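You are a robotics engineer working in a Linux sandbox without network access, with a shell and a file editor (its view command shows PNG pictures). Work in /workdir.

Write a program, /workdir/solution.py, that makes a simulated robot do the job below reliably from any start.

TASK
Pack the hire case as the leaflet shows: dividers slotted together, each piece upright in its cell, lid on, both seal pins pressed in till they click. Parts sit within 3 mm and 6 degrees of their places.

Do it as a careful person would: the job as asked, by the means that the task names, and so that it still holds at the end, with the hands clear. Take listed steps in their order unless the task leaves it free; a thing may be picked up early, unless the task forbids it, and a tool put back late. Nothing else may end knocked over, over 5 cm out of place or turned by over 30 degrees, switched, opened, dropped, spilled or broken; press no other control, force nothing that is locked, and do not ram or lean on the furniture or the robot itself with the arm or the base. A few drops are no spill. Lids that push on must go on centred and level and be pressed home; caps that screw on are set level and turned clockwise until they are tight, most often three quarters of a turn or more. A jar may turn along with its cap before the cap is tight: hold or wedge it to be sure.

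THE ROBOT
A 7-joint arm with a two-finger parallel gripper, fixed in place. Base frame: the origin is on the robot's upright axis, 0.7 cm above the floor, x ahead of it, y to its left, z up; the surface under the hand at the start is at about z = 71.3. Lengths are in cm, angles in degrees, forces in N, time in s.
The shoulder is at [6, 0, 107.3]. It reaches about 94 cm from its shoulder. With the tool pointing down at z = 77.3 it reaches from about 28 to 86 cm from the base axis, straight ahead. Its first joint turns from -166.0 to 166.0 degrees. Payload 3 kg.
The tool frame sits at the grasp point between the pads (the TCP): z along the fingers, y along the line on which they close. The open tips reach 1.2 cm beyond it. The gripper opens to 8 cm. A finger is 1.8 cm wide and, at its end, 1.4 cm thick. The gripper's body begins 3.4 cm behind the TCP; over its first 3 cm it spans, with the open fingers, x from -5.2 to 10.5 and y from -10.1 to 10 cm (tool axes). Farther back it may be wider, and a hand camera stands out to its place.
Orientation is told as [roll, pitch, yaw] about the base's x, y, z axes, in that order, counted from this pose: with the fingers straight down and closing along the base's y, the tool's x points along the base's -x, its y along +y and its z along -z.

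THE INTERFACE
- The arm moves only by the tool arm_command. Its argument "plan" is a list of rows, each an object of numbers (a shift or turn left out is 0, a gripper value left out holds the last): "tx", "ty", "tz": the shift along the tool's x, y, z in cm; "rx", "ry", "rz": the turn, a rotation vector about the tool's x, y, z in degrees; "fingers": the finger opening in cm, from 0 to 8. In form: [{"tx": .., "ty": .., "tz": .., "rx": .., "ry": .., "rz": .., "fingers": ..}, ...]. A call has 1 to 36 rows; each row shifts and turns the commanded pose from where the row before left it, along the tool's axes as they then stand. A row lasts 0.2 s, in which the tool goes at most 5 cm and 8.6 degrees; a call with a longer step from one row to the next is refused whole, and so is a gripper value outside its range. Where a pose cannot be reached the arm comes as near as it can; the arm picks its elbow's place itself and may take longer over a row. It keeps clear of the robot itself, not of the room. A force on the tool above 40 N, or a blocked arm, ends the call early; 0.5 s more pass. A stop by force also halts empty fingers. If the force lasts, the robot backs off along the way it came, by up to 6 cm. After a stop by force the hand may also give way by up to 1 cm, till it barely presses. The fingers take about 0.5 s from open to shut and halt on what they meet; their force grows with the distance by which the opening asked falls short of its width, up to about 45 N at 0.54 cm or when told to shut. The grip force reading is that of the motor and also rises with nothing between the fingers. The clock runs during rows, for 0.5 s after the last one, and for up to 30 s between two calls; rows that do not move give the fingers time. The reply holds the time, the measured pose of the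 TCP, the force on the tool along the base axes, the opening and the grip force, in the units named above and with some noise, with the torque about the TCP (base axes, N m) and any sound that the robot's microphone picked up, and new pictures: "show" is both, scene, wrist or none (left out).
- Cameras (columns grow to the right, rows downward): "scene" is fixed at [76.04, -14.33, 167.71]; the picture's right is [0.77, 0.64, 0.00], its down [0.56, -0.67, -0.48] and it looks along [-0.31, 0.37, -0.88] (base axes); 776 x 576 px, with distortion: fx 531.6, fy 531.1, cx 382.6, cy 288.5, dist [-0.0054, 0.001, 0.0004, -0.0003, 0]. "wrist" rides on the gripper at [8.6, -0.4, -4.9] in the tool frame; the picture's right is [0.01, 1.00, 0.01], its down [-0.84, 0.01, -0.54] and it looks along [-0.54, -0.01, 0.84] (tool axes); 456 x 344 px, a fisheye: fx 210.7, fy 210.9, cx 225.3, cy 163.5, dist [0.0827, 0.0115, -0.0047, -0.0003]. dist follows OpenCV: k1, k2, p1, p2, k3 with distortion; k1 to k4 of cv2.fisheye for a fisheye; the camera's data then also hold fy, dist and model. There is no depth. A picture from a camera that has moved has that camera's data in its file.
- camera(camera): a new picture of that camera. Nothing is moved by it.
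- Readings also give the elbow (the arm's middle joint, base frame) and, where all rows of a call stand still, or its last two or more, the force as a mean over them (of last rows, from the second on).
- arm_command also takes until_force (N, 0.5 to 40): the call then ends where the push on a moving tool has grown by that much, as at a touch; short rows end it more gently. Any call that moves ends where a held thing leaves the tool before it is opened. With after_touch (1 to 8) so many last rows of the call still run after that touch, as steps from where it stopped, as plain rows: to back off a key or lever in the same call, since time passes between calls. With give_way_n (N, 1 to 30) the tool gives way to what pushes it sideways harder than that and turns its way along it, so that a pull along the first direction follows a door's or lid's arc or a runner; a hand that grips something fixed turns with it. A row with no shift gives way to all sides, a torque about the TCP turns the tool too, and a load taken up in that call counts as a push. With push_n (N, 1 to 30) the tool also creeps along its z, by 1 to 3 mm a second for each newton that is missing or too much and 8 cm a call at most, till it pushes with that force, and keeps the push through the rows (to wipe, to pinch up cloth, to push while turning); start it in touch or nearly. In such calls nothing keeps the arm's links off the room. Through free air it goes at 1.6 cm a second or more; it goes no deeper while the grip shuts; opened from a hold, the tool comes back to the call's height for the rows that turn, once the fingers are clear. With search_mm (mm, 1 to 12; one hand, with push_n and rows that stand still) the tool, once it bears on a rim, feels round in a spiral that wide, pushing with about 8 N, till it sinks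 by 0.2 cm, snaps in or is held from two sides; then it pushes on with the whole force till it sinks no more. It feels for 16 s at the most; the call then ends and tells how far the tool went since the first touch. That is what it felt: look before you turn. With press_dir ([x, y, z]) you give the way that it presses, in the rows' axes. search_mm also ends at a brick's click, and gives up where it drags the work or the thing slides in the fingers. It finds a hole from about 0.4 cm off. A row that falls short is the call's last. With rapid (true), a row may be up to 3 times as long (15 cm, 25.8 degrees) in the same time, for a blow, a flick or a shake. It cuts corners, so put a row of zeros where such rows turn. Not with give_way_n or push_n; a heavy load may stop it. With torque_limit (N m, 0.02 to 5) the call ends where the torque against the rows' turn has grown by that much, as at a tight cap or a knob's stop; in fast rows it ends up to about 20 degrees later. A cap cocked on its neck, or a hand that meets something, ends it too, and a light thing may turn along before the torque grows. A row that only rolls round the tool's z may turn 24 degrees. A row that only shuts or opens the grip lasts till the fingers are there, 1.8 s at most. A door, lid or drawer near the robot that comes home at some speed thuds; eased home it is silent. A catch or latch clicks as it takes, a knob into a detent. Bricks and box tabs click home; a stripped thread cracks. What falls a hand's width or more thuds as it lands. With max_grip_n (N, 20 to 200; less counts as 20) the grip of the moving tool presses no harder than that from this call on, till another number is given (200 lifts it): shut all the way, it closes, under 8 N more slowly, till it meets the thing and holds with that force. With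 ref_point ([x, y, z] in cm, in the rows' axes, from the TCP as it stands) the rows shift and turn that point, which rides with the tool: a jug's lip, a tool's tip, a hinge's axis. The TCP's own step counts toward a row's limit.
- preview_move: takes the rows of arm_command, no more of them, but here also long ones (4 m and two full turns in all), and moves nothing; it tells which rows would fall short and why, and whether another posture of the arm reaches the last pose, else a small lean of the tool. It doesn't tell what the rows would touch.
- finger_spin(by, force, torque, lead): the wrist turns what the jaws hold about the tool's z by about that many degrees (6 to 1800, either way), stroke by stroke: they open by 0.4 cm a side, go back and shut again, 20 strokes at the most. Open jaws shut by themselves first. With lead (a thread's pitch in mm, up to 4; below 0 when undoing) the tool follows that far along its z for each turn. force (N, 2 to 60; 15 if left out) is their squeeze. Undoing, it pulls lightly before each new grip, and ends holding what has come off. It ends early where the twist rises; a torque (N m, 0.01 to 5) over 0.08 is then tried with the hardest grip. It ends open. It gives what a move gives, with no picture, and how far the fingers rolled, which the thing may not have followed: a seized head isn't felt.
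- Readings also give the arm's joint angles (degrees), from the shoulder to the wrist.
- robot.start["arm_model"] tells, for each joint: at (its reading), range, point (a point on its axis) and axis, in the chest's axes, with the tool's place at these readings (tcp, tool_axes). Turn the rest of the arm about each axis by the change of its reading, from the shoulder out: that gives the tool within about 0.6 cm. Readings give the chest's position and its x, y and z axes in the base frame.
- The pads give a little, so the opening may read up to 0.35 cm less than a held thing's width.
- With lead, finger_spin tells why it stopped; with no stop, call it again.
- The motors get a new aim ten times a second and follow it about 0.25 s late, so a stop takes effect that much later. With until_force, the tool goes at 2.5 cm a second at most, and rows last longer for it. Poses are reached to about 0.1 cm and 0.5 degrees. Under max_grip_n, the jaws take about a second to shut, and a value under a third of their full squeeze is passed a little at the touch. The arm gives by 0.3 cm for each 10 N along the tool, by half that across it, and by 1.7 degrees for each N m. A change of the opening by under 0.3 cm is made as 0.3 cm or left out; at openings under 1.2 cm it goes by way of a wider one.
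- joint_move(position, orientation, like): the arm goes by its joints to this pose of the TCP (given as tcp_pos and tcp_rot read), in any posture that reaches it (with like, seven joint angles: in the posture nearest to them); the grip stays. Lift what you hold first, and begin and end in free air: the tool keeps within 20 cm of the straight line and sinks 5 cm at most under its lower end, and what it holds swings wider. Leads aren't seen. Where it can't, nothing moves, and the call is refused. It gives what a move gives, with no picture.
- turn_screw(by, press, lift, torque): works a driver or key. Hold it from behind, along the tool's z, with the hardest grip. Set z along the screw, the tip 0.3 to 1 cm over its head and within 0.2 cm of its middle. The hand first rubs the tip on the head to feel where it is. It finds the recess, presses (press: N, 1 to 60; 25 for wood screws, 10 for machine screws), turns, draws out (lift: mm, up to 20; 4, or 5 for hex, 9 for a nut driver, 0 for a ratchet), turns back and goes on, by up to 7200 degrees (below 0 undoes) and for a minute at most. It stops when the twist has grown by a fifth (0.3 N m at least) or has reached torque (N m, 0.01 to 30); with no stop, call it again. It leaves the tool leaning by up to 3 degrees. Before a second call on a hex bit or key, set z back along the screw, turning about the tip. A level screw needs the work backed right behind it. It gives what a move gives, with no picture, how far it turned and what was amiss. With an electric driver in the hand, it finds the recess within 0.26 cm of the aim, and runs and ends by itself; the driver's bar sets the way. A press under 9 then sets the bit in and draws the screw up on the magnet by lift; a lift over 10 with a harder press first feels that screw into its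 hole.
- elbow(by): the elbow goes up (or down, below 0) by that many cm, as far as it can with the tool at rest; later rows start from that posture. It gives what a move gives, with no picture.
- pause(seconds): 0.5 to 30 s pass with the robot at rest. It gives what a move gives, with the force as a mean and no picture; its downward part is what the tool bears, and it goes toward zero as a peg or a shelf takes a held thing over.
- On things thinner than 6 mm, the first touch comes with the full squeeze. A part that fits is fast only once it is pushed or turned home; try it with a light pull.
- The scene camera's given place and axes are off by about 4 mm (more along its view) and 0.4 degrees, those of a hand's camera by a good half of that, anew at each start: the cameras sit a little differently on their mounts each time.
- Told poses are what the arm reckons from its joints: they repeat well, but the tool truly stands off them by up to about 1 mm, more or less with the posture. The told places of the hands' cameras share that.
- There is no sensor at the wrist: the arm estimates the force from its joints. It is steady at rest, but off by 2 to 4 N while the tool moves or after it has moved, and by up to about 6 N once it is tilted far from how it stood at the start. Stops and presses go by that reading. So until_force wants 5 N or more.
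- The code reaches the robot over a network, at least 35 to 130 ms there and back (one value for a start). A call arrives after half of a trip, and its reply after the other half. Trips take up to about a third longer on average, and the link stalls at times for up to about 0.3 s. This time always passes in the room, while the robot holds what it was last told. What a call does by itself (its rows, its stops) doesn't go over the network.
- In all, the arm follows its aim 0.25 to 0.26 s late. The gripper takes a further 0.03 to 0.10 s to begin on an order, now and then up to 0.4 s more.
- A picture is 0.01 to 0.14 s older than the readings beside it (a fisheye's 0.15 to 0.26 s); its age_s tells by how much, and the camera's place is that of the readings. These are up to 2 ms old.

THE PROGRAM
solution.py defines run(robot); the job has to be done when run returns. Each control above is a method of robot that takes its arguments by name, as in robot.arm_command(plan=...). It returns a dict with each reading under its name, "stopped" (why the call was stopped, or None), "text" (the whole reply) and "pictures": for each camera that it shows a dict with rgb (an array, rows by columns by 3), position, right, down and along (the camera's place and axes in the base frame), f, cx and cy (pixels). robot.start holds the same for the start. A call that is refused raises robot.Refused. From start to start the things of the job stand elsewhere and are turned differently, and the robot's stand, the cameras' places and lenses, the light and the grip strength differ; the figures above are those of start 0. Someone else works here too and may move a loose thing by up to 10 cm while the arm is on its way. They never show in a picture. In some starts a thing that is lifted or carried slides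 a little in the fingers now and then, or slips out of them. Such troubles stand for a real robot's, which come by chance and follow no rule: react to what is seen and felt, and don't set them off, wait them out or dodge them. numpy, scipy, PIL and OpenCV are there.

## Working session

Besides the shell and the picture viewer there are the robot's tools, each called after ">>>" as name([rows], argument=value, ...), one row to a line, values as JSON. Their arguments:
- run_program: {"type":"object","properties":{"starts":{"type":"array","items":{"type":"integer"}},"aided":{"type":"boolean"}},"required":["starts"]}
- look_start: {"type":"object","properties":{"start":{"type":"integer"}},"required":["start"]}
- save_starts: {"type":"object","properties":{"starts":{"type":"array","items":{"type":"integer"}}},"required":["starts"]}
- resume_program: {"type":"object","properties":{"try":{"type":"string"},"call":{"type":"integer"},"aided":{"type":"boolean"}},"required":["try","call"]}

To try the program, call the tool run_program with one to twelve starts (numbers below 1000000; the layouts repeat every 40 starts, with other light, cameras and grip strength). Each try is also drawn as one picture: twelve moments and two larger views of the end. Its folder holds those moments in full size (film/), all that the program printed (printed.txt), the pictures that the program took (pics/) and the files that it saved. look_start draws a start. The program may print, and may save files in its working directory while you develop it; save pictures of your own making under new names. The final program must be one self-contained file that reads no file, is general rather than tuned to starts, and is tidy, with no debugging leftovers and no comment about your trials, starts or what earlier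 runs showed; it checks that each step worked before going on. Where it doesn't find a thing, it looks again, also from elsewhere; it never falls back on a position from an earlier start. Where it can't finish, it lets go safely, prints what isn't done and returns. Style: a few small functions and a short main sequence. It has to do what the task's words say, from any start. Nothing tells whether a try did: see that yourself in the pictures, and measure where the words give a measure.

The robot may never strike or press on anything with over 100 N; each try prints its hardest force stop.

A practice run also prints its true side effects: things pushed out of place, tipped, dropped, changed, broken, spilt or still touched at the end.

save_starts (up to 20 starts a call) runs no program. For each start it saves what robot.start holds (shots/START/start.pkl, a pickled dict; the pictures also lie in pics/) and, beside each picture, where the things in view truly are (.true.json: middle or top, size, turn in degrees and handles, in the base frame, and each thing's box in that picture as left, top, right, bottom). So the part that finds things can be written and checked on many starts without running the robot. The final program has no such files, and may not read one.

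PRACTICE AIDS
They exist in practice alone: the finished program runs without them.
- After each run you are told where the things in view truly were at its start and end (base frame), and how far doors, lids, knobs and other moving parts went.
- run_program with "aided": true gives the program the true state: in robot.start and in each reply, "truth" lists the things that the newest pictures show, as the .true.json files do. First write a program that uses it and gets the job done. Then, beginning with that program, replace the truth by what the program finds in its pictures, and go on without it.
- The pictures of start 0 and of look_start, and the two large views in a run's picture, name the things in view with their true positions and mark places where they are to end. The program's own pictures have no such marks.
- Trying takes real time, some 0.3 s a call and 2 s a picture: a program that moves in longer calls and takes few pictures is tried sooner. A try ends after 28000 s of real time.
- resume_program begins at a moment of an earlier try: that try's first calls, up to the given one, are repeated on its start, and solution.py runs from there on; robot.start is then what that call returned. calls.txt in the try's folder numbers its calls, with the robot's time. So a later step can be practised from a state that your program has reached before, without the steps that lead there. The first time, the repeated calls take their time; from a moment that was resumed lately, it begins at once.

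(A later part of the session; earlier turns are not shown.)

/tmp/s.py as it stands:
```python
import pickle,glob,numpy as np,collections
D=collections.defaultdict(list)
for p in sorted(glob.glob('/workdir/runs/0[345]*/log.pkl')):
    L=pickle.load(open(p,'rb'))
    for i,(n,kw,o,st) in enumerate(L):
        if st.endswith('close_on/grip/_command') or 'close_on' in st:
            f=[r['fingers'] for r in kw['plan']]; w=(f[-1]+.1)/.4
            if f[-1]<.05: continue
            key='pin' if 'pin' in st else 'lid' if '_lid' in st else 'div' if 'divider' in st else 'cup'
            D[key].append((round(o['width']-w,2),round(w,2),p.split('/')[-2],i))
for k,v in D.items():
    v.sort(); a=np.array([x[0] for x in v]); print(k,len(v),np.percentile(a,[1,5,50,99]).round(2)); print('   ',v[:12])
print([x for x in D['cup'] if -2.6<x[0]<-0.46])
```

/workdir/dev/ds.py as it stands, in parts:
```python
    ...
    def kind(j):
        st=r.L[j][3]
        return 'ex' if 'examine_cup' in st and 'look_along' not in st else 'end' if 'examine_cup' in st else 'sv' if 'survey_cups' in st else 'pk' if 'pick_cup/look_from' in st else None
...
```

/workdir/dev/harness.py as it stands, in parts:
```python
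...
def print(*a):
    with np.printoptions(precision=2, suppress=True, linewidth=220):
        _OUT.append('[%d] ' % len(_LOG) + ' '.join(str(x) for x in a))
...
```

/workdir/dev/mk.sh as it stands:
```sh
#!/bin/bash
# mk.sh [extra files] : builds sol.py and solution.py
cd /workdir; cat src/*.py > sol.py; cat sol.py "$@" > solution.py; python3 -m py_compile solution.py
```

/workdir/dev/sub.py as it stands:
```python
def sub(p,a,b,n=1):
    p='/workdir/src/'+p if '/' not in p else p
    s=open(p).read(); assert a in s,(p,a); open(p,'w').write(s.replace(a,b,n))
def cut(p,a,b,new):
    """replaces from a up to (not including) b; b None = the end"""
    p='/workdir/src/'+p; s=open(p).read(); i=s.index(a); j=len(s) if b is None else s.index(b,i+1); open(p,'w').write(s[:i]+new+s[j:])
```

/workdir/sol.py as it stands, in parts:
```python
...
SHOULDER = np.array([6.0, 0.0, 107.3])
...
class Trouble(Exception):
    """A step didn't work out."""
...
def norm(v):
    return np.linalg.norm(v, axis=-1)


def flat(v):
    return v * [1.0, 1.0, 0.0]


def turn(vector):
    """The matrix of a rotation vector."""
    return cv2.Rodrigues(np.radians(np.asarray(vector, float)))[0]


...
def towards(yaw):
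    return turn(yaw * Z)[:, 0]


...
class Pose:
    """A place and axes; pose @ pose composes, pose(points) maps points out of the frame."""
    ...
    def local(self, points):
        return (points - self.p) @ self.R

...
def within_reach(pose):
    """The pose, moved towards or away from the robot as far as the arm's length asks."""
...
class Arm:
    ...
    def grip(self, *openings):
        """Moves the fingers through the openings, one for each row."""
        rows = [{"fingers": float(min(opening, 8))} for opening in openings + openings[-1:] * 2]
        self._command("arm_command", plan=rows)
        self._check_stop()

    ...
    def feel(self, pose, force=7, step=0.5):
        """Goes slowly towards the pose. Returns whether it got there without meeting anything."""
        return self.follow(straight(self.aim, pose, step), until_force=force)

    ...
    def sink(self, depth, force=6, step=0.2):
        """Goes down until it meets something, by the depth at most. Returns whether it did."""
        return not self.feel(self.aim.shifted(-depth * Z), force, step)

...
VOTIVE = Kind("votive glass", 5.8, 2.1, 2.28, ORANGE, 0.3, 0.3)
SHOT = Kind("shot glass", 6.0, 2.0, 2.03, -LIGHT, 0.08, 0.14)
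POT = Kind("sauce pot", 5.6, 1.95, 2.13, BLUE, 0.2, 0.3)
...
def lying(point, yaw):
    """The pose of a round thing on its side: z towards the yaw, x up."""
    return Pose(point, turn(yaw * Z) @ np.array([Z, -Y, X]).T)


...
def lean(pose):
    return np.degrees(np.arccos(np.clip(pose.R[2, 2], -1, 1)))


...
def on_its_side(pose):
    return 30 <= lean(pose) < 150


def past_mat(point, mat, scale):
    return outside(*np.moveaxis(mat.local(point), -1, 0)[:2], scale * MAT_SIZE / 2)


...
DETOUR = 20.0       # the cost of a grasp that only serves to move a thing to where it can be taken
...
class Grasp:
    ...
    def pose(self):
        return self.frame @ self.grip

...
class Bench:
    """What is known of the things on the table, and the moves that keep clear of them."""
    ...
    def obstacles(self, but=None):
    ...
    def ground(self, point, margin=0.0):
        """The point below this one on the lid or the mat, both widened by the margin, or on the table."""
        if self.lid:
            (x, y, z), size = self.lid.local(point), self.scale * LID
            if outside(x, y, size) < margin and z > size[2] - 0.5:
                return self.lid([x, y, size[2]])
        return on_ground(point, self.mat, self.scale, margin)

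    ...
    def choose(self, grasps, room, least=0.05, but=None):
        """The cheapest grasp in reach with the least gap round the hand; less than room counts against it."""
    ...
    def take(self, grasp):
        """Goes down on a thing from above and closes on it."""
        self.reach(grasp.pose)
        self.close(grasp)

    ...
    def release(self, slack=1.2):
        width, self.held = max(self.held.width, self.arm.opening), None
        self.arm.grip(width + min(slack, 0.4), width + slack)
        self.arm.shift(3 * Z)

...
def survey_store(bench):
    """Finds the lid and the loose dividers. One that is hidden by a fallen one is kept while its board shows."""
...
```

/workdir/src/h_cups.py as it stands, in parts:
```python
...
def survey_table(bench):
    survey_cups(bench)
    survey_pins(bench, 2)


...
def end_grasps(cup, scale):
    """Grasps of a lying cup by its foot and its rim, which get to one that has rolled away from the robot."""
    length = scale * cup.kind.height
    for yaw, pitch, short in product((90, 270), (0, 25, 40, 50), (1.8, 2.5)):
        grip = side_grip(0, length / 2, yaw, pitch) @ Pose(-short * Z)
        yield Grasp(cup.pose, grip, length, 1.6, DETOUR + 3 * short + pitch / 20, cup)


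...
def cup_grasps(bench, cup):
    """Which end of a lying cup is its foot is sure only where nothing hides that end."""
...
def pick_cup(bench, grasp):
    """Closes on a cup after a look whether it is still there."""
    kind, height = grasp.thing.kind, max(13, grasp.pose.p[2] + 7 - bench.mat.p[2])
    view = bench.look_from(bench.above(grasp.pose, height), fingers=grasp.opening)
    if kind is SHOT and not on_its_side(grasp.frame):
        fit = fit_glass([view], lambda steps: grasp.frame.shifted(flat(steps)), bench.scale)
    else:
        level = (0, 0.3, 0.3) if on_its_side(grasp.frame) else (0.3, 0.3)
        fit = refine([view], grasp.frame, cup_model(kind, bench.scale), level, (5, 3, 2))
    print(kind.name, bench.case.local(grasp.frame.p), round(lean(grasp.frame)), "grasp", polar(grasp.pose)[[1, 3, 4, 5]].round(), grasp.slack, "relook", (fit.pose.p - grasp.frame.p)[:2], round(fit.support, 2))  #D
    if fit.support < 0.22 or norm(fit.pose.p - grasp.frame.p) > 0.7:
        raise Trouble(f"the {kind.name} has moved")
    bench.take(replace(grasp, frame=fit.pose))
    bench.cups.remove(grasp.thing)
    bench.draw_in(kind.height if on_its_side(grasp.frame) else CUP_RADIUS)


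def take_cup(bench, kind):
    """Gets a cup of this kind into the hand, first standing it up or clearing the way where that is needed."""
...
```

```bash
cd /workdir && cat >> /tmp/s.py <<'E'
print([x for x in D['cup'] if -2.6<x[0]<-0.46])
E
python3 /tmp/s.py | tail -1; cat > /tmp/e.py <<'E'
exec(open('/workdir/dev/sub.py').read())
sub('h_cups.py','''    bench.take(replace(grasp, frame=fit.pose))
    bench.cups.remove(grasp.thing)
''','''    bench.take(replace(grasp, frame=fit.pose))
    if bench.arm.opening < grasp.width - 0.7:
        bench.release(grasp.slack)
        raise Trouble(f"the {kind.name} is held only by its edge")
    bench.cups.remove(grasp.thing)
''')
E
grep -q "held only by its edge" src/h_cups.py || python3 /tmp/e.py
cat > dev/inj_far.py <<'E'

# ---- dev: no dividers; one cup per kind is laid on its side and then laid far out, across the arm's line
_lift = Bench.lift; _stage = {}
def lift(bench):
    _lift(bench); arm = bench.arm; thing = bench.held.thing
    if isinstance(thing, Cup) and thing.kind not in _stage:
        R = min((arm.aim.R @ turn(a * Y) for a in (62, -62)), key=lambda R: R[2, 2])
        arm.feel(within_reach(Pose(arm.aim.p + 3 * Z, R)), 14, 1); arm.sink(9, 8, 0.4); arm.grip(4.6, 5, 5, 5, 5, 5, 6)
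        bench.held = None; _stage[thing.kind] = 1; print("TIPPED", thing.kind.name)
        raise Trouble("tipped")
Bench.lift = lift
_choose_cup = choose_cup
def choose_cup(bench, kind):
    if not bench.cups: survey_table(bench)
    best = max([c for c in bench.cups if c.kind is kind], key=lambda c: 3 * lean(c.pose) * on_its_side(c.pose) - norm(bench.case.local(c.pose.p) - [24, -3, 0]))
    if kind not in _stage:
        return bench.choose([g for c in bench.cups if c.kind is kind and past_mat(c.pose.p, bench.mat, bench.scale) < -3 for g in cup_grasps(bench, c) if 139 < lean(g.grip) < 141], 1.2)
    if _stage[kind] == 1 and on_its_side(best.pose):
        _stage[kind] = 2
        with suppress(NoRoom):
            grasp = bench.choose([g for g in end_grasps(best, bench.scale) if abs(g.cost - DETOUR - 7.4) < .01], 1.2)
            pick_cup(bench, grasp); cloud = bench.obstacles(); opts = []
            for az, by in product(range(-40, 60, 3), (90, -90)):
                spot = bench.ground(flat(SHOULDER) + FAR[kind] * towards(az)); x, y, _ = bench.case.local(spot)
                if 5 < x < 48 and -10 < y < 23 and norm(flat(cloud - spot)).min() > 6 and abs(past_mat(spot, bench.mat, bench.scale)) > 3.5:
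                    opts.append(replace(bench.held, frame=lying(spot + 2.3 * Z, az + by) @ Pose(-2.9 * Z)))
            bench.held = bench.choose(opts, 1); print("LAID FAR", bench.case.local(bench.held.frame.p), bench.arm.opening, grasp.width)
            _lift(bench)
        bench.tried.clear(); raise Trouble("laid")
    with suppress(NoRoom): return bench.choose(list(cup_grasps(bench, best)), 1.2)
    print("NO ROOM for the far one"); return _choose_cup(bench, kind)
_bring_cup, _cup_is_in = bring_cup, cup_is_in
def bring_cup(bench, kind, x, y): _bring_cup(bench, kind, x, y); bench.packed.add((kind, x, y))
def cup_is_in(bench, kind, x, y): return _cup_is_in(bench, kind, x, y) or (kind, x, y) in bench.packed
def pack_dividers(bench): survey_store(bench)
def close_case(bench): raise Trouble("the test ends here")
CUP_PLACES = CUP_PLACES[::4]; FAR = {VOTIVE: 86, SHOT: 84.5, POT: 87}
LIMIT = 700
E
dev/mk.sh dev/inj_far.py dev/harness.py
```

```text
[(-0.82, 4.51, '059_start145', 69), (-0.49, 4.79, '036_start75', 599), (-0.48, 4.69, '036_start74', 381), (-0.48, 4.69, '036_start74', 394), (-0.48, 4.77, '030_start24', 488), (-0.48, 4.78, '051_start126', 458), (-0.47, 4.72, '036_start72', 381), (-0.47, 4.77, '030_start24', 477), (-0.47, 4.79, '036_start66', 396)]
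```

>>> run_program(starts=[21,23,30], aided=true)

```text
start 21: the program ran to its end; ended at 721 s after 197 calls; force stops 0; side effects: none; picture: runs/060_start21/film.png
truly, at the start (base frame, cm): long divider middle [32.5, 52.1, 75.0], turned 130.0 degrees; long divider middle [34.5, 53.8, 75.0], turned 130.0 degrees; short divider middle [28.3, 46.2, 75.0], turned 130.0 degrees; short divider middle [28.5, 48.7, 75.0], turned 130.0 degrees; short divider middle [30.5, 50.4, 75.0], turned 130.0 degrees; shot glass middle [79.9, 32.8, 76.1], turned -46.0 degrees; shot glass middle [69.7, -4.4, 76.1], turned -164.0 degrees; shot glass middle [58.6, 10.1, 76.1], turned -124.0 degrees; shot glass middle [69.1, 15.9, 76.1], turned 109.0 degrees; votive glass middle [89.0, 22.1, 76.0], turned -17.0 degrees; votive glass middle [51.4, 21.7, 76.0], turned -32.0 degrees; votive glass middle [79.9, 18.1, 76.0], turned -109.0 degrees; votive glass middle [49.8, 17.3, 76.0], turned -142.0 degrees; sauce pot middle [82.3, 23.9, 75.9], turned -125.0 degrees; sauce pot middle [76.2, 3.9, 75.9], turned -149.0 degrees; sauce pot middle [87.9, 9.2, 75.9], turned 44.0 degrees
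truly, at the end (base frame, cm): long divider middle [32.5, 52.1, 75.0], turned 130.0 degrees; long divider middle [34.5, 53.8, 75.0], turned 130.0 degrees; short divider middle [28.3, 46.2, 75.0], turned 130.0 degrees; short divider middle [28.5, 48.7, 75.0], turned 130.0 degrees; short divider middle [30.5, 50.4, 75.0], turned 130.0 degrees; shot glass middle [79.9, 32.8, 76.1], turned -46.0 degrees; shot glass middle [69.7, -4.4, 76.1], turned -164.0 degrees; shot glass middle [58.6, 10.1, 76.1], turned -124.0 degrees; shot glass middle [69.1, 15.9, 76.1], turned 109.0 degrees; votive glass middle [89.0, 22.1, 76.0], turned -17.0 degrees; votive glass middle [52.5, 25.4, 75.2], turned -19.0 degrees; votive glass middle [79.9, 18.1, 76.0], turned -109.0 degrees; votive glass middle [49.8, 17.3, 76.0], turned -142.0 degrees; sauce pot middle [82.3, 23.9, 75.9], turned -125.0 degrees; sauce pot middle [76.2, 3.9, 75.9], turned -149.0 degrees; sauce pot middle [87.9, 9.2, 75.9], turned 44.0 degrees
cpu 59 calls 198 pics 153

start 23: the program ran to its end; ended at 1114 s after 320 calls; force stops 0; side effects: none; picture: runs/060_start23/film.png
truly, at the start (base frame, cm): long divider middle [29.3, 46.6, 75.1], turned 133.0 degrees; long divider middle [32.5, 48.6, 75.1], turned 134.0 degrees; short divider middle [24.1, 40.8, 75.1], turned 126.0 degrees; short divider middle [25.5, 43.1, 75.1], turned 133.0 degrees; short divider middle [27.4, 44.8, 75.1], turned 133.0 degrees; shot glass middle [40.6, 17.6, 75.8], turned 133.0 degrees; shot glass middle [70.6, -13.4, 75.6], turned -138.0 degrees; shot glass middle [79.6, 2.7, 76.1], turned 143.0 degrees; shot glass middle [63.7, 0.8, 76.1], turned -2.0 degrees; votive glass middle [64.5,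 12.4, 76.0], turned -73.0 degrees; votive glass middle [77.5, -7.1, 75.5], turned 21.0 degrees; votive glass middle [92.4, 15.6, 75.8], turned -164.0 degrees; votive glass middle [51.7, 16.1, 76.0], turned 82.0 degrees; sauce pot middle [82.3, 22.8, 75.9], turned 159.0 degrees; sauce pot middle [76.8, 9.7, 75.9], turned -49.0 degrees; sauce pot middle [52.8, 9.5, 75.9], turned 23.0 degrees
truly, at the end (base frame, cm): long divider middle [29.3, 46.6, 75.1], turned 133.0 degrees; long divider middle [32.5, 48.6, 75.1], turned 134.0 degrees; short divider middle [24.1, 40.8, 75.1], turned 126.0 degrees; short divider middle [25.5, 43.1, 75.1], turned 133.0 degrees; short divider middle [27.4, 44.8, 75.1], turned 133.0 degrees; shot glass middle [40.6, 17.6, 75.8], turned 133.0 degrees; shot glass middle [70.6, -13.4, 75.6], turned -138.0 degrees; shot glass middle [79.6, 2.7, 76.1], turned 143.0 degrees; shot glass middle [63.7, 0.8, 76.1], turned -2.0 degrees; votive glass middle [37.0, 32.9, 75.3], turned -47.0 degrees; votive glass middle [77.5, -7.1, 75.5], turned 21.0 degrees; votive glass middle [92.4, 15.6, 75.8], turned -164.0 degrees; votive glass middle [51.7, 16.1, 76.0], turned 82.0 degrees; sauce pot middle [82.3, 22.8, 75.9], turned 159.0 degrees; sauce pot middle [76.8, 9.7, 75.9], turned -49.0 degrees; sauce pot middle [52.8, 9.5, 75.9], turned 23.0 degrees
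cpu 119 calls 321 pics 191

start 30: the program ran to its end; ended at 1568 s after 452 calls; force stops 0; side effects: none; picture: runs/060_start30/film.png
truly, at the start (base frame, cm): long divider middle [21.8, 56.2, 73.7], turned 131.0 degrees; long divider middle [23.8, 57.9, 73.7], turned 131.0 degrees; short divider middle [15.9, 51.1, 73.7], turned 131.0 degrees; short divider middle [17.9, 52.8, 73.7], turned 131.0 degrees; short divider middle [19.8, 54.5, 73.7], turned 131.0 degrees; shot glass middle [71.7, 33.1, 74.7], turned 140.0 degrees; shot glass middle [85.5, 16.6, 74.5], turned -98.0 degrees; shot glass middle [59.3, 5.6, 74.7], turned -133.0 degrees; shot glass middle [48.2, 17.6, 74.7], turned 20.0 degrees; votive glass middle [53.7, 2.2, 74.4], turned 9.0 degrees; votive glass middle [82.5, 25.8, 74.4], turned -28.0 degrees; votive glass middle [75.4, 14.0, 74.6], turned -155.0 degrees; votive glass middle [69.4, 20.0, 74.6], turned 157.0 degrees; sauce pot middle [65.6, 25.4, 74.5], turned 115.0 degrees; sauce pot middle [68.8, 9.8, 74.5], turned 153.0 degrees; sauce pot middle [58.0, 17.5, 74.5], turned 161.0 degrees
truly, at the end (base frame, cm): long divider middle [21.8, 56.2, 73.7], turned 131.0 degrees; long divider middle [23.8, 57.9, 73.7], turned 131.0 degrees; short divider middle [15.9, 51.1, 73.7], turned 131.0 degrees; short divider middle [17.9, 52.8, 73.7], turned 131.0 degrees; short divider middle [19.8, 54.5, 73.7], turned 131.0 degrees; shot glass middle [71.7, 33.1, 74.7], turned 140.0 degrees; shot glass middle [85.6, 16.5, 74.5], turned -98.0 degrees; shot glass middle [59.3, 5.6, 74.7], turned -133.0 degrees; shot glass middle [48.2, 17.6, 74.7], turned 20.0 degrees; votive glass middle [53.7, 2.2, 74.4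], turned 9.0 degrees; votive glass middle [82.5, 25.9, 74.4], turned -28.0 degrees; votive glass middle [28.7, 42.3, 73.9], turned 146.0 degrees; votive glass middle [69.4, 20.0, 74.6], turned 157.0 degrees; sauce pot middle [65.6, 25.4, 74.5], turned 115.0 degrees; sauce pot middle [68.8, 9.8, 74.5], turned 153.0 degrees; sauce pot middle [58.0, 17.5, 74.5], turned 161.0 degrees
cpu 91 calls 453 pics 237
```

```bash
cd /workdir && for k in 21 23 30; do echo "== $k"; grep -v "examined\|cups \|\] pin\|\] lid\|store\|track\|unwound\|\] case\|floor" runs/060_start$k/out.txt | cut -c1-150 | head -48; done
```

```text
== 21
[44] votive glass [  4.68 -16.96   0.  ] 0 grasp [ 50.  49. -30.  26.] 2.6 relook [-0.04 -0.11] 0.51
[51] TIPPED votive glass
[51] TROUBLE tipped
[53]   seen [-0.58 -0.29] 0.12 0.11
[65]   ends [  4.67 -16.45   2.16] 89 125 0.62
[70] TROUBLE laid
[72]   seen [-0.58  0.27] 0.14 0.04
[84]   ends [  1.05 -11.51   2.52] 93 -55 0.64
[91] votive glass [  1.05 -11.51   2.52] 93 grasp [ 51. 134. -33. -38.] 1.6 relook [0.05 0.08] 0.63
[94] TROUBLE the hand has no room
[98]   seen [-0.61 -0.6 ] 0.12 0.09
[110]   ends [  1.32 -11.34   2.3 ] 92 -59 0.6
[117] votive glass [  1.32 -11.34   2.3 ] 92 grasp [ 52. 131. -29. -27.] 1.6 relook [0.02 0.1 ] 0.71
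[120] TROUBLE the hand has no room
[124]   seen [-0.57  0.17] 0.14 0.08
[136]   ends [  1.25 -11.25   2.37] 93 -59 0.6
[143] votive glass [  1.25 -11.25   2.37] 93 grasp [ 52. 131. -28. -28.] 1.6 relook [-0.01  0.13] 0.67
[146] TROUBLE the hand has no room
[150]   seen [-0.57 -0.29] 0.14 0.04
[162]   ends [  1.35 -11.12   2.32] 92 -61 0.6
[169] votive glass [  1.35 -11.12   2.32] 92 grasp [ 52. 129. -30. -27.] 1.6 relook [-0.01  0.12] 0.69
[171] TROUBLE something is in the hand's way
[173]   seen [-0.59  0.3 ] 0.13 0.03
[185]   ends [  1.28 -11.2    2.32] 92 -60 0.61
[192] votive glass [  1.28 -11.2    2.32] 92 grasp [ 52. 130. -18. -18.] 1.6 relook [0.01 0.05] 0.58
[194] TROUBLE something is in the hand's way
[196]   seen [-0.6  -0.28] 0.15 0.05
[196] Stopped because something is in the hand's way. Not done: pieces, lid, seal pins.
cpu 59 calls 198 pics 153
== 23
[44] votive glass [19.38 -8.65  0.  ] 0 grasp [ 60.  48. -30.  27.] 2.6 relook [-0.04  0.02] 0.58
[51] TIPPED votive glass
[51] TROUBLE tipped
[53]   seen [-0.62 -0.61] 0.16 0.1
[66]   ends [17.34 -4.92  2.38] 92 -70 0.93
[73] TROUBLE laid
[75]   seen [-0.61  0.86] 0.15 0.08
[88]   ends [17.34 -4.9   2.38] 93 -70 0.89
[97] votive glass [17.34 -4.9   2.38] 93 grasp [ 60.  50. -13.  11.] 2.6 relook [-0.01 -0.01] 0.9
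[102]   aside [-15.85 -12.56   2.2 ] [46. 44. 76. 27. -9. 18.]
[107]   down [ 0.15 -0.05 -0.01] [-0.16  0.07 -0.09] 4.08
[115]   ends [-15.73 -12.62   2.32] 92 -60 0.76
[117] votive glass [-15.73 -12.62   2.32] 92 grasp [44. 26.  1. -2.] 2.6 relook [-0.02  0.04] 0.85
[122]   aside [13.92 -7.95  2.2 ] [ 14.  60.  76. 119.   0.   0.]
[127]   down [ 0.1  -0.02  0.  ] [-0.12 -0.    0.1 ] 4.08
[135]   ends [14.   -7.97  2.48] 93 0 0.81
[137] votive glass [14.   -7.97  2.48] 93 grasp [ 60. -61.   3.   2.] 2.6 relook [-0.01  0.01] 1.0
[142]   aside [ 13.93 -11.47   2.2 ] [ 12.  57.  76. -59.  -0.  -0.]
[147]   down [0.22 0.03 0.06] [0.08 0.14 0.  ] 4.06
[155]   ends [ 14.17 -11.5    2.44] 93 0 0.81
[157] votive glass [ 14.17 -11.5    2.44] 93 grasp [ 57. 121.  28.  17.] 2.6 relook [ 0.05 -0.01] 0.78
[161] TROUBLE the hand has no room
[165]   seen [-0.49  0.53] 0.13 0.1
[177]   ends [ 14.15 -11.48   2.45] 93 0 0.84
[186] votive glass [ 14.15 -11.48   2.45] 93 grasp [ 57. 121.  29.  17.] 2.6 relook [ 0.03 -0.05] 0.73
[190] TROUBLE the hand has no room
[194]   seen [-0.59  0.19] 0.14 0.07
[206]   ends [ 14.12 -11.52   2.42] 93 0 0.85
[215] votive glass [ 14.12 -11.52   2.42] 93 grasp [ 57. 121.   3.   2.] 2.6 relook [ 0.03 -0.05] 0.92
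[220]   aside [20.7  -5.04  2.2 ] [11. 60. 76. 32.  0. -0.]
[225]   down [ 0.19  0.02 -0.04] [ 0.38 -0.06 -0.1 ] 4.08
[233]   ends [20.71 -5.22  2.23] 91 -90 0.82
[235] votive glass [20.71 -5.22  2.23] 91 grasp [ 60.  32.  11. -18.] 2.6 relook [0.   0.02] 0.94
[239] TROUBLE the hand has no room
[243]   seen [-0.57  0.52] 0.15 0.08
[255]   ends [20.72 -5.24  2.23] 91 -90 0.85
[262] votive glass [20.72 -5.24  2.23] 91 grasp [ 60.  32.  11. -18.] 2.6 relook [0.   0.01] 0.95
[266] TROUBLE the hand has no room
[270]   seen [-0.44 -0.48] 0.13 0.15
[282]   ends [20.73 -5.27  2.24] 91 -90 0.84
[291] votive glass [20.73 -5.27  2.24] 91 grasp [ 60.  32. -10.  16.] 2.6 relook [0.06 0.01] 0.92
[296]   aside [-14.38 -12.17   2.2 ] [47. 44. 76. -4.  1. 20.]
[301]   down [ 0.03  0.   -0.05] [ 0.11 -0.1   0.09] 4.03
[309]   ends [-14.34 -12.18   2.24] 92 -90 0.78
[311] votive glass [-14.34 -12.18   2.24] 92 grasp [ 44.  -4.  -2. -22.] 2.6 relook [-0.05  0.02] 0.88
[315] TROUBLE the hand has no room
[319]   seen [-0.6  -0.18] 0.15 0.09
[319] Stopped because the hand has no room. Not done: pieces, lid, seal pins.
== 30
[44] votive glass [36.58  0.61  0.  ] 0 grasp [ 71.  79. -39.   8.] 2.6 relook [ 0.03 -0.01] 0.65
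[51] TIPPED votive glass
[51] TROUBLE tipped
[53]   seen [-0.57 -0.29] 0.16 0.1
[65]   ends [38.12 -0.09  2.26] 93 138 0.65
[73] TROUBLE laid
[75]   seen [-0.52  0.64] 0.14 0.05
[87]   ends [33.63  3.75  1.97] 88 -42 0.66
[97] votive glass [33.63  3.75  1.97] 88 grasp [ 71. -13.  -2.   1.] 1.6 relook [0.09 0.01] 0.75
[102]   aside [-16.29 -12.93   2.2 ] [ 61.  48.  76. -80.  -0.  -0.]
[107]   down [-0.02 -0.1   0.06] [-0.06  0.2  -0.  ] 5.76
[115]   ends [-13.34 -18.     2.39] 93 120 0.73
[117] votive glass [-13.34 -18.     2.39] 93 grasp [49. 10. -0.  3.] 2.6 relook [-0.01 -0.02] 0.9
[122]   aside [-14.84 -12.54   2.2 ] [ 61.  47.  74. 160.  -0.  -0.]
[127]   down [ 0.14  0.02 -0.07] [-0.36 -0.04  0.1 ] 4.21
[135]   ends [-13.89 -18.6    2.16] 89 91 0.76
[137] votive glass [-13.89 -18.6    2.16] 89 grasp [ 49. -17.  -0.  -1.] 2.6 relook [-0.07  0.  ] 0.98
[142]   aside [-13.39 -12.93   2.2 ] [ 62.  47.  74. 129.   0.   0.]
[147]   down [ 0.06 -0.07 -0.01] [-0.16  0.11 -0.3 ] 4.36
[155]   ends [-16.36 -18.15   2.34] 93 60 0.71
[157] votive glass [-16.36 -18.15   2.34] 93 grasp [ 49. 131.   2.   2.] 1.0 relook [ 0.02 -0.05] 0.79
[162]   aside [-17.36 -13.99   2.2 ] [60. 47. 74. 41. -0.  0.]
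[167]   down [ 0.1  -0.06 -0.  ] [-0.26 -0.18  0.  ] 4.21
[175]   ends [-17.32 -13.87   2.15] 92 -29 0.7
[177] votive glass [-17.32 -13.87   2.15] 92 grasp [ 47.  43.  11. -12.] 2.6 relook [-0.06  0.02] 0.76
[182]   aside [-16.29 -12.93   2.2 ] [ 61.  47.  74.  11.   3. -15.]
[187]   down [-0.06 -0.08 -0.08] [-0.26 -0.03  0.  ] 4.25
[195]   ends [-13.26 -18.09   2.08] 88 120 0.72
[197] votive glass [-13.26 -18.09   2.08] 88 grasp [ 49. 190.  -3.  18.] 2.6 relook [0.05 0.08] 0.83
[202] TROUBLE the hand has no room
[206]   seen [-0.46 -0.49] 0.13 0.05
[218]   ends [-13.28 -18.18   2.04] 88 118 0.72
[228] votive glass [-13.28 -18.18   2.04] 88 grasp [ 49. 189.  -3.  18.] 2.6 relook [0.03 0.02] 0.83
[233] TROUBLE the hand has no room
[237]   seen [-0.6  -0.21] 0.16 0.06
[249]   ends [-13.28 -18.14   2.04] 88 118 0.69
[259] votive glass [-13.28 -18.14   2.04] 88 grasp [ 49. 189.   0.  -2.] 2.6 relook [-0.01  0.01] 0.89
[264]   aside [-17.77 -15.48   2.2 ] [60. 48. 74. 71.  0. -0.]
[269]   down [ 0.02 -0.01 -0.02] [ 0.04  0.04 -0.1 ] 4.36
[277]   ends [-17.93 -15.54   2.36] 91 1 0.68
[279] votive glass [-17.93 -15.54   2.36] 91 grasp [48. 72. 20. -6.] 1.0 relook [-0.03 -0.06] 0.67
[284] TROUBLE the hand has no room
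[288]   seen [-0.52  0.62] 0.15 0.05
[300]   ends [-17.92 -15.5    2.31] 90 1 0.69
[310] votive glass [-17.92 -15.5    2.31] 90 grasp [48. 72. 19. -6.] 1.0 relook [-0.02 -0.08] 0.71
[315] TROUBLE the hand has no room
[319]   seen [-0.51  0.21] 0.15 0.06
[331]   ends [-11.92 -15.56   2.6 ] 95 179 0.71
```

```bash
cd /workdir && cat > /tmp/e.py <<'E'
exec(open('/workdir/dev/sub.py').read())
p='/workdir/dev/inj_far.py'
sub(p,'def pack_dividers(bench): survey_store(bench)\n','')
sub(p,'''        return bench.choose([g for c in bench.cups if c.kind is kind and past_mat(c.pose.p, bench.mat, bench.scale) < -3 for g in cup_grasps(bench, c) if 139 < lean(g.grip) < 141], 1.2)''',
'''        room = {c: norm(flat(bench.obstacles(c) - c.pose.p)).min() for c in bench.cups if c.kind is kind and past_mat(c.pose.p, bench.mat, bench.scale) < -3}
        return bench.choose([replace(g, cost=max(12 - room[c], 0)) for c in room for g in cup_grasps(bench, c) if 139 < lean(g.grip) < 141], 1.2)''')
sub(p,'''if abs(g.cost - DETOUR - 7.4) < .01], 1.2)''','''if 7.3 < g.cost - DETOUR < 8 and abs(g.cost - DETOUR - 7.5) > .01], 1.2)''')
sub(p,'''for az, by in product(range(-40, 60, 3), (90, -90)):
                spot = bench.ground(flat(SHOULDER) + FAR[kind] * towards(az))''','''for az, by, less in product(range(-40, 60, 2), (90, -90), (0, 1, 2)):
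                spot = bench.ground(flat(SHOULDER) + (FAR[kind] - less) * towards(az))''')
sub(p,"if 5 < x < 48 and -10 < y < 23 and","if 5 < x < 46 and -10 < y < 25 and")
sub(p,"@ Pose(-2.9 * Z)))","@ Pose(-2.9 * Z), cost=3 * less))")
sub(p,"        _stage[kind] = 2\n","        _stage[kind] = 2; bench.tried.clear()\n")
sub(p,"CUP_PLACES = CUP_PLACES[::4];","CUP_PLACES = [CUP_PLACES[i] for i in (0, 1, 2, 3, 8, 9, 10, 11, 4)];")
sub(p,'''def bring_cup(bench, kind, x, y): _bring_cup''','''def bring_cup(bench, kind, x, y):
    n = sum(k is kind for k, _, _ in bench.packed)
    if n < 2 and kind is not SHOT: _stage[kind] = 3
    elif _stage.get(kind) == 3: del _stage[kind]
    _bring_cup''')
sub(p,"    if not bench.cups: survey_table(bench)\n","    if _stage.get(kind) == 3: return _choose_cup(bench, kind)\n    if not bench.cups: survey_table(bench)\n")
sub(p,"LIMIT = 700","LIMIT = 1000")
E
python3 /tmp/e.py; dev/mk.sh dev/inj_far.py dev/harness.py; python3 -c "import solution"
```

```text
(no output)
```

>>> run_program(starts=[20,29,30], aided=true)

```text
start 20: the program ran to its end; ended at 1020 s after 331 calls; force stops 0; side effects: none; picture: runs/061_start20/film.png
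truly, at the start (base frame, cm): long divider middle [19.5, 50.1, 73.9], turned 132.0 degrees; long divider middle [21.4, 51.8, 73.9], turned 132.0 degrees; short divider middle [13.8, 45.1, 73.9], turned 132.0 degrees; short divider middle [15.7, 46.7, 73.9], turned 132.0 degrees; short divider middle [19.6, 47.1, 73.9], turned 134.0 degrees; shot glass middle [68.0, 34.7, 74.4], turned 17.0 degrees; shot glass middle [42.8, 6.9, 74.7], turned 15.0 degrees; shot glass middle [75.5, 3.3, 74.4], turned 99.0 degrees; shot glass middle [65.9, -5.4, 74.4], turned 35.0 degrees; votive glass middle [37.1, 14.2, 74.6], turned 169.0 degrees; votive glass middle [78.5, 22.8, 74.6], turned -161.0 degrees; votive glass middle [62.7, 11.7, 74.9], turned -172.0 degrees; votive glass middle [60.1, -10.1, 74.3], turned 40.0 degrees; sauce pot middle [82.8, 13.1, 74.6], turned 52.0 degrees; sauce pot middle [53.7, -4.6, 74.5], turned 20.0 degrees; sauce pot middle [42.2, 17.9, 74.8], turned -93.0 degrees
truly, at the end (base frame, cm): long divider middle [45.8, 33.5, 74.3], turned 132.0 degrees; long divider middle [50.1, 37.4, 74.3], turned 132.0 degrees; short divider middle [44.1, 39.8, 74.3], turned 42.0 degrees; short divider middle [51.9, 31.1, 74.3], turned 42.0 degrees; short divider middle [48.0, 35.4, 74.3], turned 42.0 degrees; shot glass middle [68.0, 34.7, 74.4], turned 17.0 degrees; shot glass middle [42.8, 6.9, 74.7], turned 15.0 degrees; shot glass middle [75.5, 3.3, 74.4], turned 99.0 degrees; shot glass middle [65.9, -5.4, 74.4], turned 35.0 degrees; votive glass middle [37.0, 14.2, 74.6], turned 169.0 degrees; votive glass middle [42.0, 41.9, 75.3], turned -134.0 degrees; votive glass middle [46.0, 37.6, 75.3], turned -134.0 degrees; votive glass middle [60.1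, -10.1, 74.3], turned 40.0 degrees; sauce pot middle [82.8, 13.1, 74.6], turned 53.0 degrees; sauce pot middle [53.7, -4.6, 74.5], turned 20.0 degrees; sauce pot middle [42.2, 17.9, 74.8], turned -93.0 degrees
cpu 60 calls 332 pics 203

start 29: the program ran to its end; ended at 1053 s after 337 calls; force stops 0; side effects: none; picture: runs/061_start29/film.png
truly, at the start (base frame, cm): long divider middle [25.7, 48.7, 74.3], turned 131.0 degrees; long divider middle [27.7, 50.5, 74.3], turned 131.0 degrees; short divider middle [19.7, 41.8, 74.3], turned 127.0 degrees; short divider middle [21.8, 45.3, 74.3], turned 131.0 degrees; short divider middle [21.6, 48.5, 74.3], turned 132.0 degrees; shot glass middle [73.4, 17.5, 75.4], turned 145.0 degrees; shot glass middle [74.9, -4.5, 75.1], turned -33.0 degrees; shot glass middle [43.8, 11.7, 75.2], turned 18.0 degrees; shot glass middle [82.8, 23.1, 75.1], turned 63.0 degrees; votive glass middle [55.2, 1.3, 75.3], turned 129.0 degrees; votive glass middle [72.6, 33.9, 75.0], turned 32.0 degrees; votive glass middle [68.1, -10.7, 74.7], turned -44.0 degrees; votive glass middle [53.1, 10.5, 75.3], turned 72.0 degrees; sauce pot middle [59.7, -7.3, 74.9], turned 166.0 degrees; sauce pot middle [73.4, 1.3, 75.2], turned 65.0 degrees; sauce pot middle [83.1, 3.7, 75.0], turned -115.0 degrees
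truly, at the end (base frame, cm): long divider middle [56.7, 35.2, 74.7], turned 131.0 degrees; long divider middle [52.3, 31.3, 74.7], turned 131.0 degrees; short divider middle [54.5, 33.2, 74.7], turned 41.0 degrees; short divider middle [50.6, 37.7, 74.7], turned 41.0 degrees; short divider middle [58.5, 28.8, 74.7], turned 42.0 degrees; shot glass middle [73.4, 17.5, 75.4], turned 145.0 degrees; shot glass middle [74.9, -4.5, 75.1], turned -33.0 degrees; shot glass middle [43.8, 11.7, 75.2], turned 18.0 degrees; shot glass middle [82.8, 23.1, 75.1], turned 63.0 degrees; votive glass middle [48.5, 39.9, 75.6], turned 170.0 degrees; votive glass middle [72.6, 33.9, 75.0], turned 32.0 degrees; votive glass middle [68.1, -10.7, 74.7], turned -44.0 degrees; votive glass middle [52.5, 35.5, 75.6], turned 99.0 degrees; sauce pot middle [59.7, -7.3, 74.9], turned 166.0 degrees; sauce pot middle [73.4, 1.3, 75.2], turned 65.0 degrees; sauce pot middle [83.1, 3.7, 75.0], turned -115.0 degrees
cpu 65 calls 338 pics 213

start 30: the program ran to its end; ended at 2407 s after 756 calls; force stops 0; side effects: none; picture: runs/061_start30/film.png
truly, at the start (base frame, cm): long divider middle [21.8, 56.2, 73.7], turned 131.0 degrees; long divider middle [23.8, 57.9, 73.7], turned 131.0 degrees; short divider middle [15.9, 51.1, 73.7], turned 131.0 degrees; short divider middle [17.9, 52.8, 73.7], turned 131.0 degrees; short divider middle [19.8, 54.5, 73.7], turned 131.0 degrees; shot glass middle [71.7, 33.1, 74.7], turned 140.0 degrees; shot glass middle [85.5, 16.6, 74.5], turned -98.0 degrees; shot glass middle [59.3, 5.6, 74.7], turned -133.0 degrees; shot glass middle [48.2, 17.6, 74.7], turned 20.0 degrees; votive glass middle [53.7, 2.2, 74.4],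 turned 9.0 degrees; votive glass middle [82.5, 25.8, 74.4], turned -28.0 degrees; votive glass middle [75.4, 14.0, 74.6], turned -155.0 degrees; votive glass middle [69.4, 20.0, 74.6], turned 157.0 degrees; sauce pot middle [65.6, 25.4, 74.5], turned 115.0 degrees; sauce pot middle [68.8, 9.8, 74.5], turned 153.0 degrees; sauce pot middle [58.0, 17.5, 74.5], turned 161.0 degrees
truly, at the end (base frame, cm): long divider middle [52.7, 42.6, 74.1], turned 131.0 degrees; long divider middle [48.2, 38.7, 74.1], turned 131.0 degrees; short divider middle [50.4, 40.7, 74.1], turned 41.0 degrees; short divider middle [46.5, 45.2, 74.1], turned 41.0 degrees; short divider middle [54.4, 36.2, 74.1], turned 41.0 degrees; shot glass middle [53.1, 46.9, 75.1], turned 152.0 degrees; shot glass middle [85.6, 16.5, 74.5], turned -98.0 degrees; shot glass middle [61.0, 5.7, 74.7], turned 149.0 degrees; shot glass middle [48.2, 17.6, 74.7], turned 20.0 degrees; votive glass middle [44.4, 47.4, 75.0], turned 50.0 degrees; votive glass middle [52.3, 38.4, 75.0], turned -91.0 degrees; votive glass middle [48.4, 42.9, 75.0], turned -143.0 degrees; votive glass middle [56.4, 33.9, 75.0], turned -90.0 degrees; sauce pot middle [39.9, 43.5, 74.9], turned 126.0 degrees; sauce pot middle [51.8, 29.8, 74.9], turned -180.0 degrees; sauce pot middle [49.0, 51.4, 74.9], turned -172.0 degrees
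cpu 130 calls 757 pics 343
```

```bash
cd /workdir && for k in 20 29 30; do echo "== $k"; sed -n '/TIPPED/,$p' runs/061_start$k/out.txt | grep -v "examined\|cups \|\] pin\|\] lid\|store\|track\|unwound\|\] case\|floor\|seen \| 0 grasp\|TROUBLE tipped\|TROUBLE laid\|down " | cut -c1-135 | head -36; done
```

```text
== 20
== 29
== 30
[220] TIPPED votive glass
[234]   ends [31.7   2.55  2.3 ] 91 -148 0.75
[260]   ends [31.76  2.56  2.26] 91 -148 0.78
[274] votive glass [31.76  2.56  2.26] 91 grasp [ 66. -34.  -1.  -1.] 2.6 relook [-0.03  0.02] 0.76
[279]   aside [-13.4  -12.39   2.2 ] [ 62.  47.  74. -51.  -0.  -0.]
[292]   ends [-13.35 -12.33   2.39] 93 -120 0.73
[294] votive glass [-13.35 -12.33   2.39] 93 grasp [ 47. 129.  -3.  -2.] 2.6 relook [-0.05 -0.07] 0.92
[299]   aside [-12.34 -13.46   2.2 ] [62. 48. 74. 99.  0.  0.]
[312]   ends [-17.66 -16.49   2.27] 92 30 0.69
[314] votive glass [-17.66 -16.49   2.27] 92 grasp [ 48. 102.   2.   0.] 2.6 relook [ 0.06 -0.05] 0.66
[319]   aside [-16.3  -12.39   2.2 ] [61. 47. 74. 11. -0.  0.]
[332]   ends [-13.29 -17.57   2.12] 90 120 0.75
[334] votive glass [-13.29 -17.57   2.12] 90 grasp [49. 10. -0.  0.] 2.6 relook [-0.07 -0.01] 0.94
[339]   aside [-14.85 -12.     2.2 ] [ 61.  47.  74. 160.  -0.  -0.]
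[352]   ends [-14.82 -18.08   2.27] 91 90 0.72
[354] votive glass [-14.82 -18.08   2.27] 91 grasp [ 49. -19.   0.   1.] 2.6 relook [-0.07 -0.01] 0.89
[359]   aside [-32.35 -12.37   2.2 ] [ 77.  54.  74. 174.  -0.  -0.]
[372]   ends [-29.35 -17.48   2.13] 90 119 0.69
[374] votive glass [-29.35 -17.48   2.13] 90 grasp [57. -6.  0. -0.] 2.6 relook [-0.03 -0.01] 0.94
[379]   aside [-30.9  -11.99   2.2 ] [ 77.  55.  74. 144.  -0.  -0.]
[392]   ends [-30.85 -12.07   2.14] 91 -90 0.74
[394] votive glass [-30.85 -12.07   2.14] 91 grasp [ 55. -36. -18. -25.] 2.6 relook [-0.01  0.04] 0.88
[399]   aside [-14.85 -14.9    0.  ] [ 61.  48.  76.  70. -57.  20.]
[412] votive glass [32.38 13.82 -0.22] 11 grasp [ 81.  40.  14. -11.] 2.6 relook [-0.01  0.02] 0.81
[416]   drawn in [-0.48 -3.57  0.6 ]
[472]   drawn in [-3.57  0.48  0.6 ]
[492] TIPPED sauce pot
[507]   ends [34.7  -2.17  1.95] 89 -70 0.9
[534]   ends [34.7  -2.24  1.95] 89 -70 0.92
[548] sauce pot [34.7  -2.24  1.95] 89 grasp [ 65.  53.  23. -17.] 2.6 relook [0.02 0.02] 0.97
[553]   aside [-14.94 -14.9    0.  ] [ 61.  48.  76.  70. -56.  20.]
[612] TIPPED shot glass
[638]   ends [ 32.29 -12.24   1.81] 87 -86 0.85
[652] shot glass [ 32.29 -12.24   1.81] 87 grasp [ 54. 129. -33. -22.] 1.6 relook [-0.02  0.01] 0.85
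[656] LAID FAR [26.49 20.47  1.7 ] 5.94 6.018213391549297
[689]   ends [26.57 20.36  1.29] 86 -19 0.86
```

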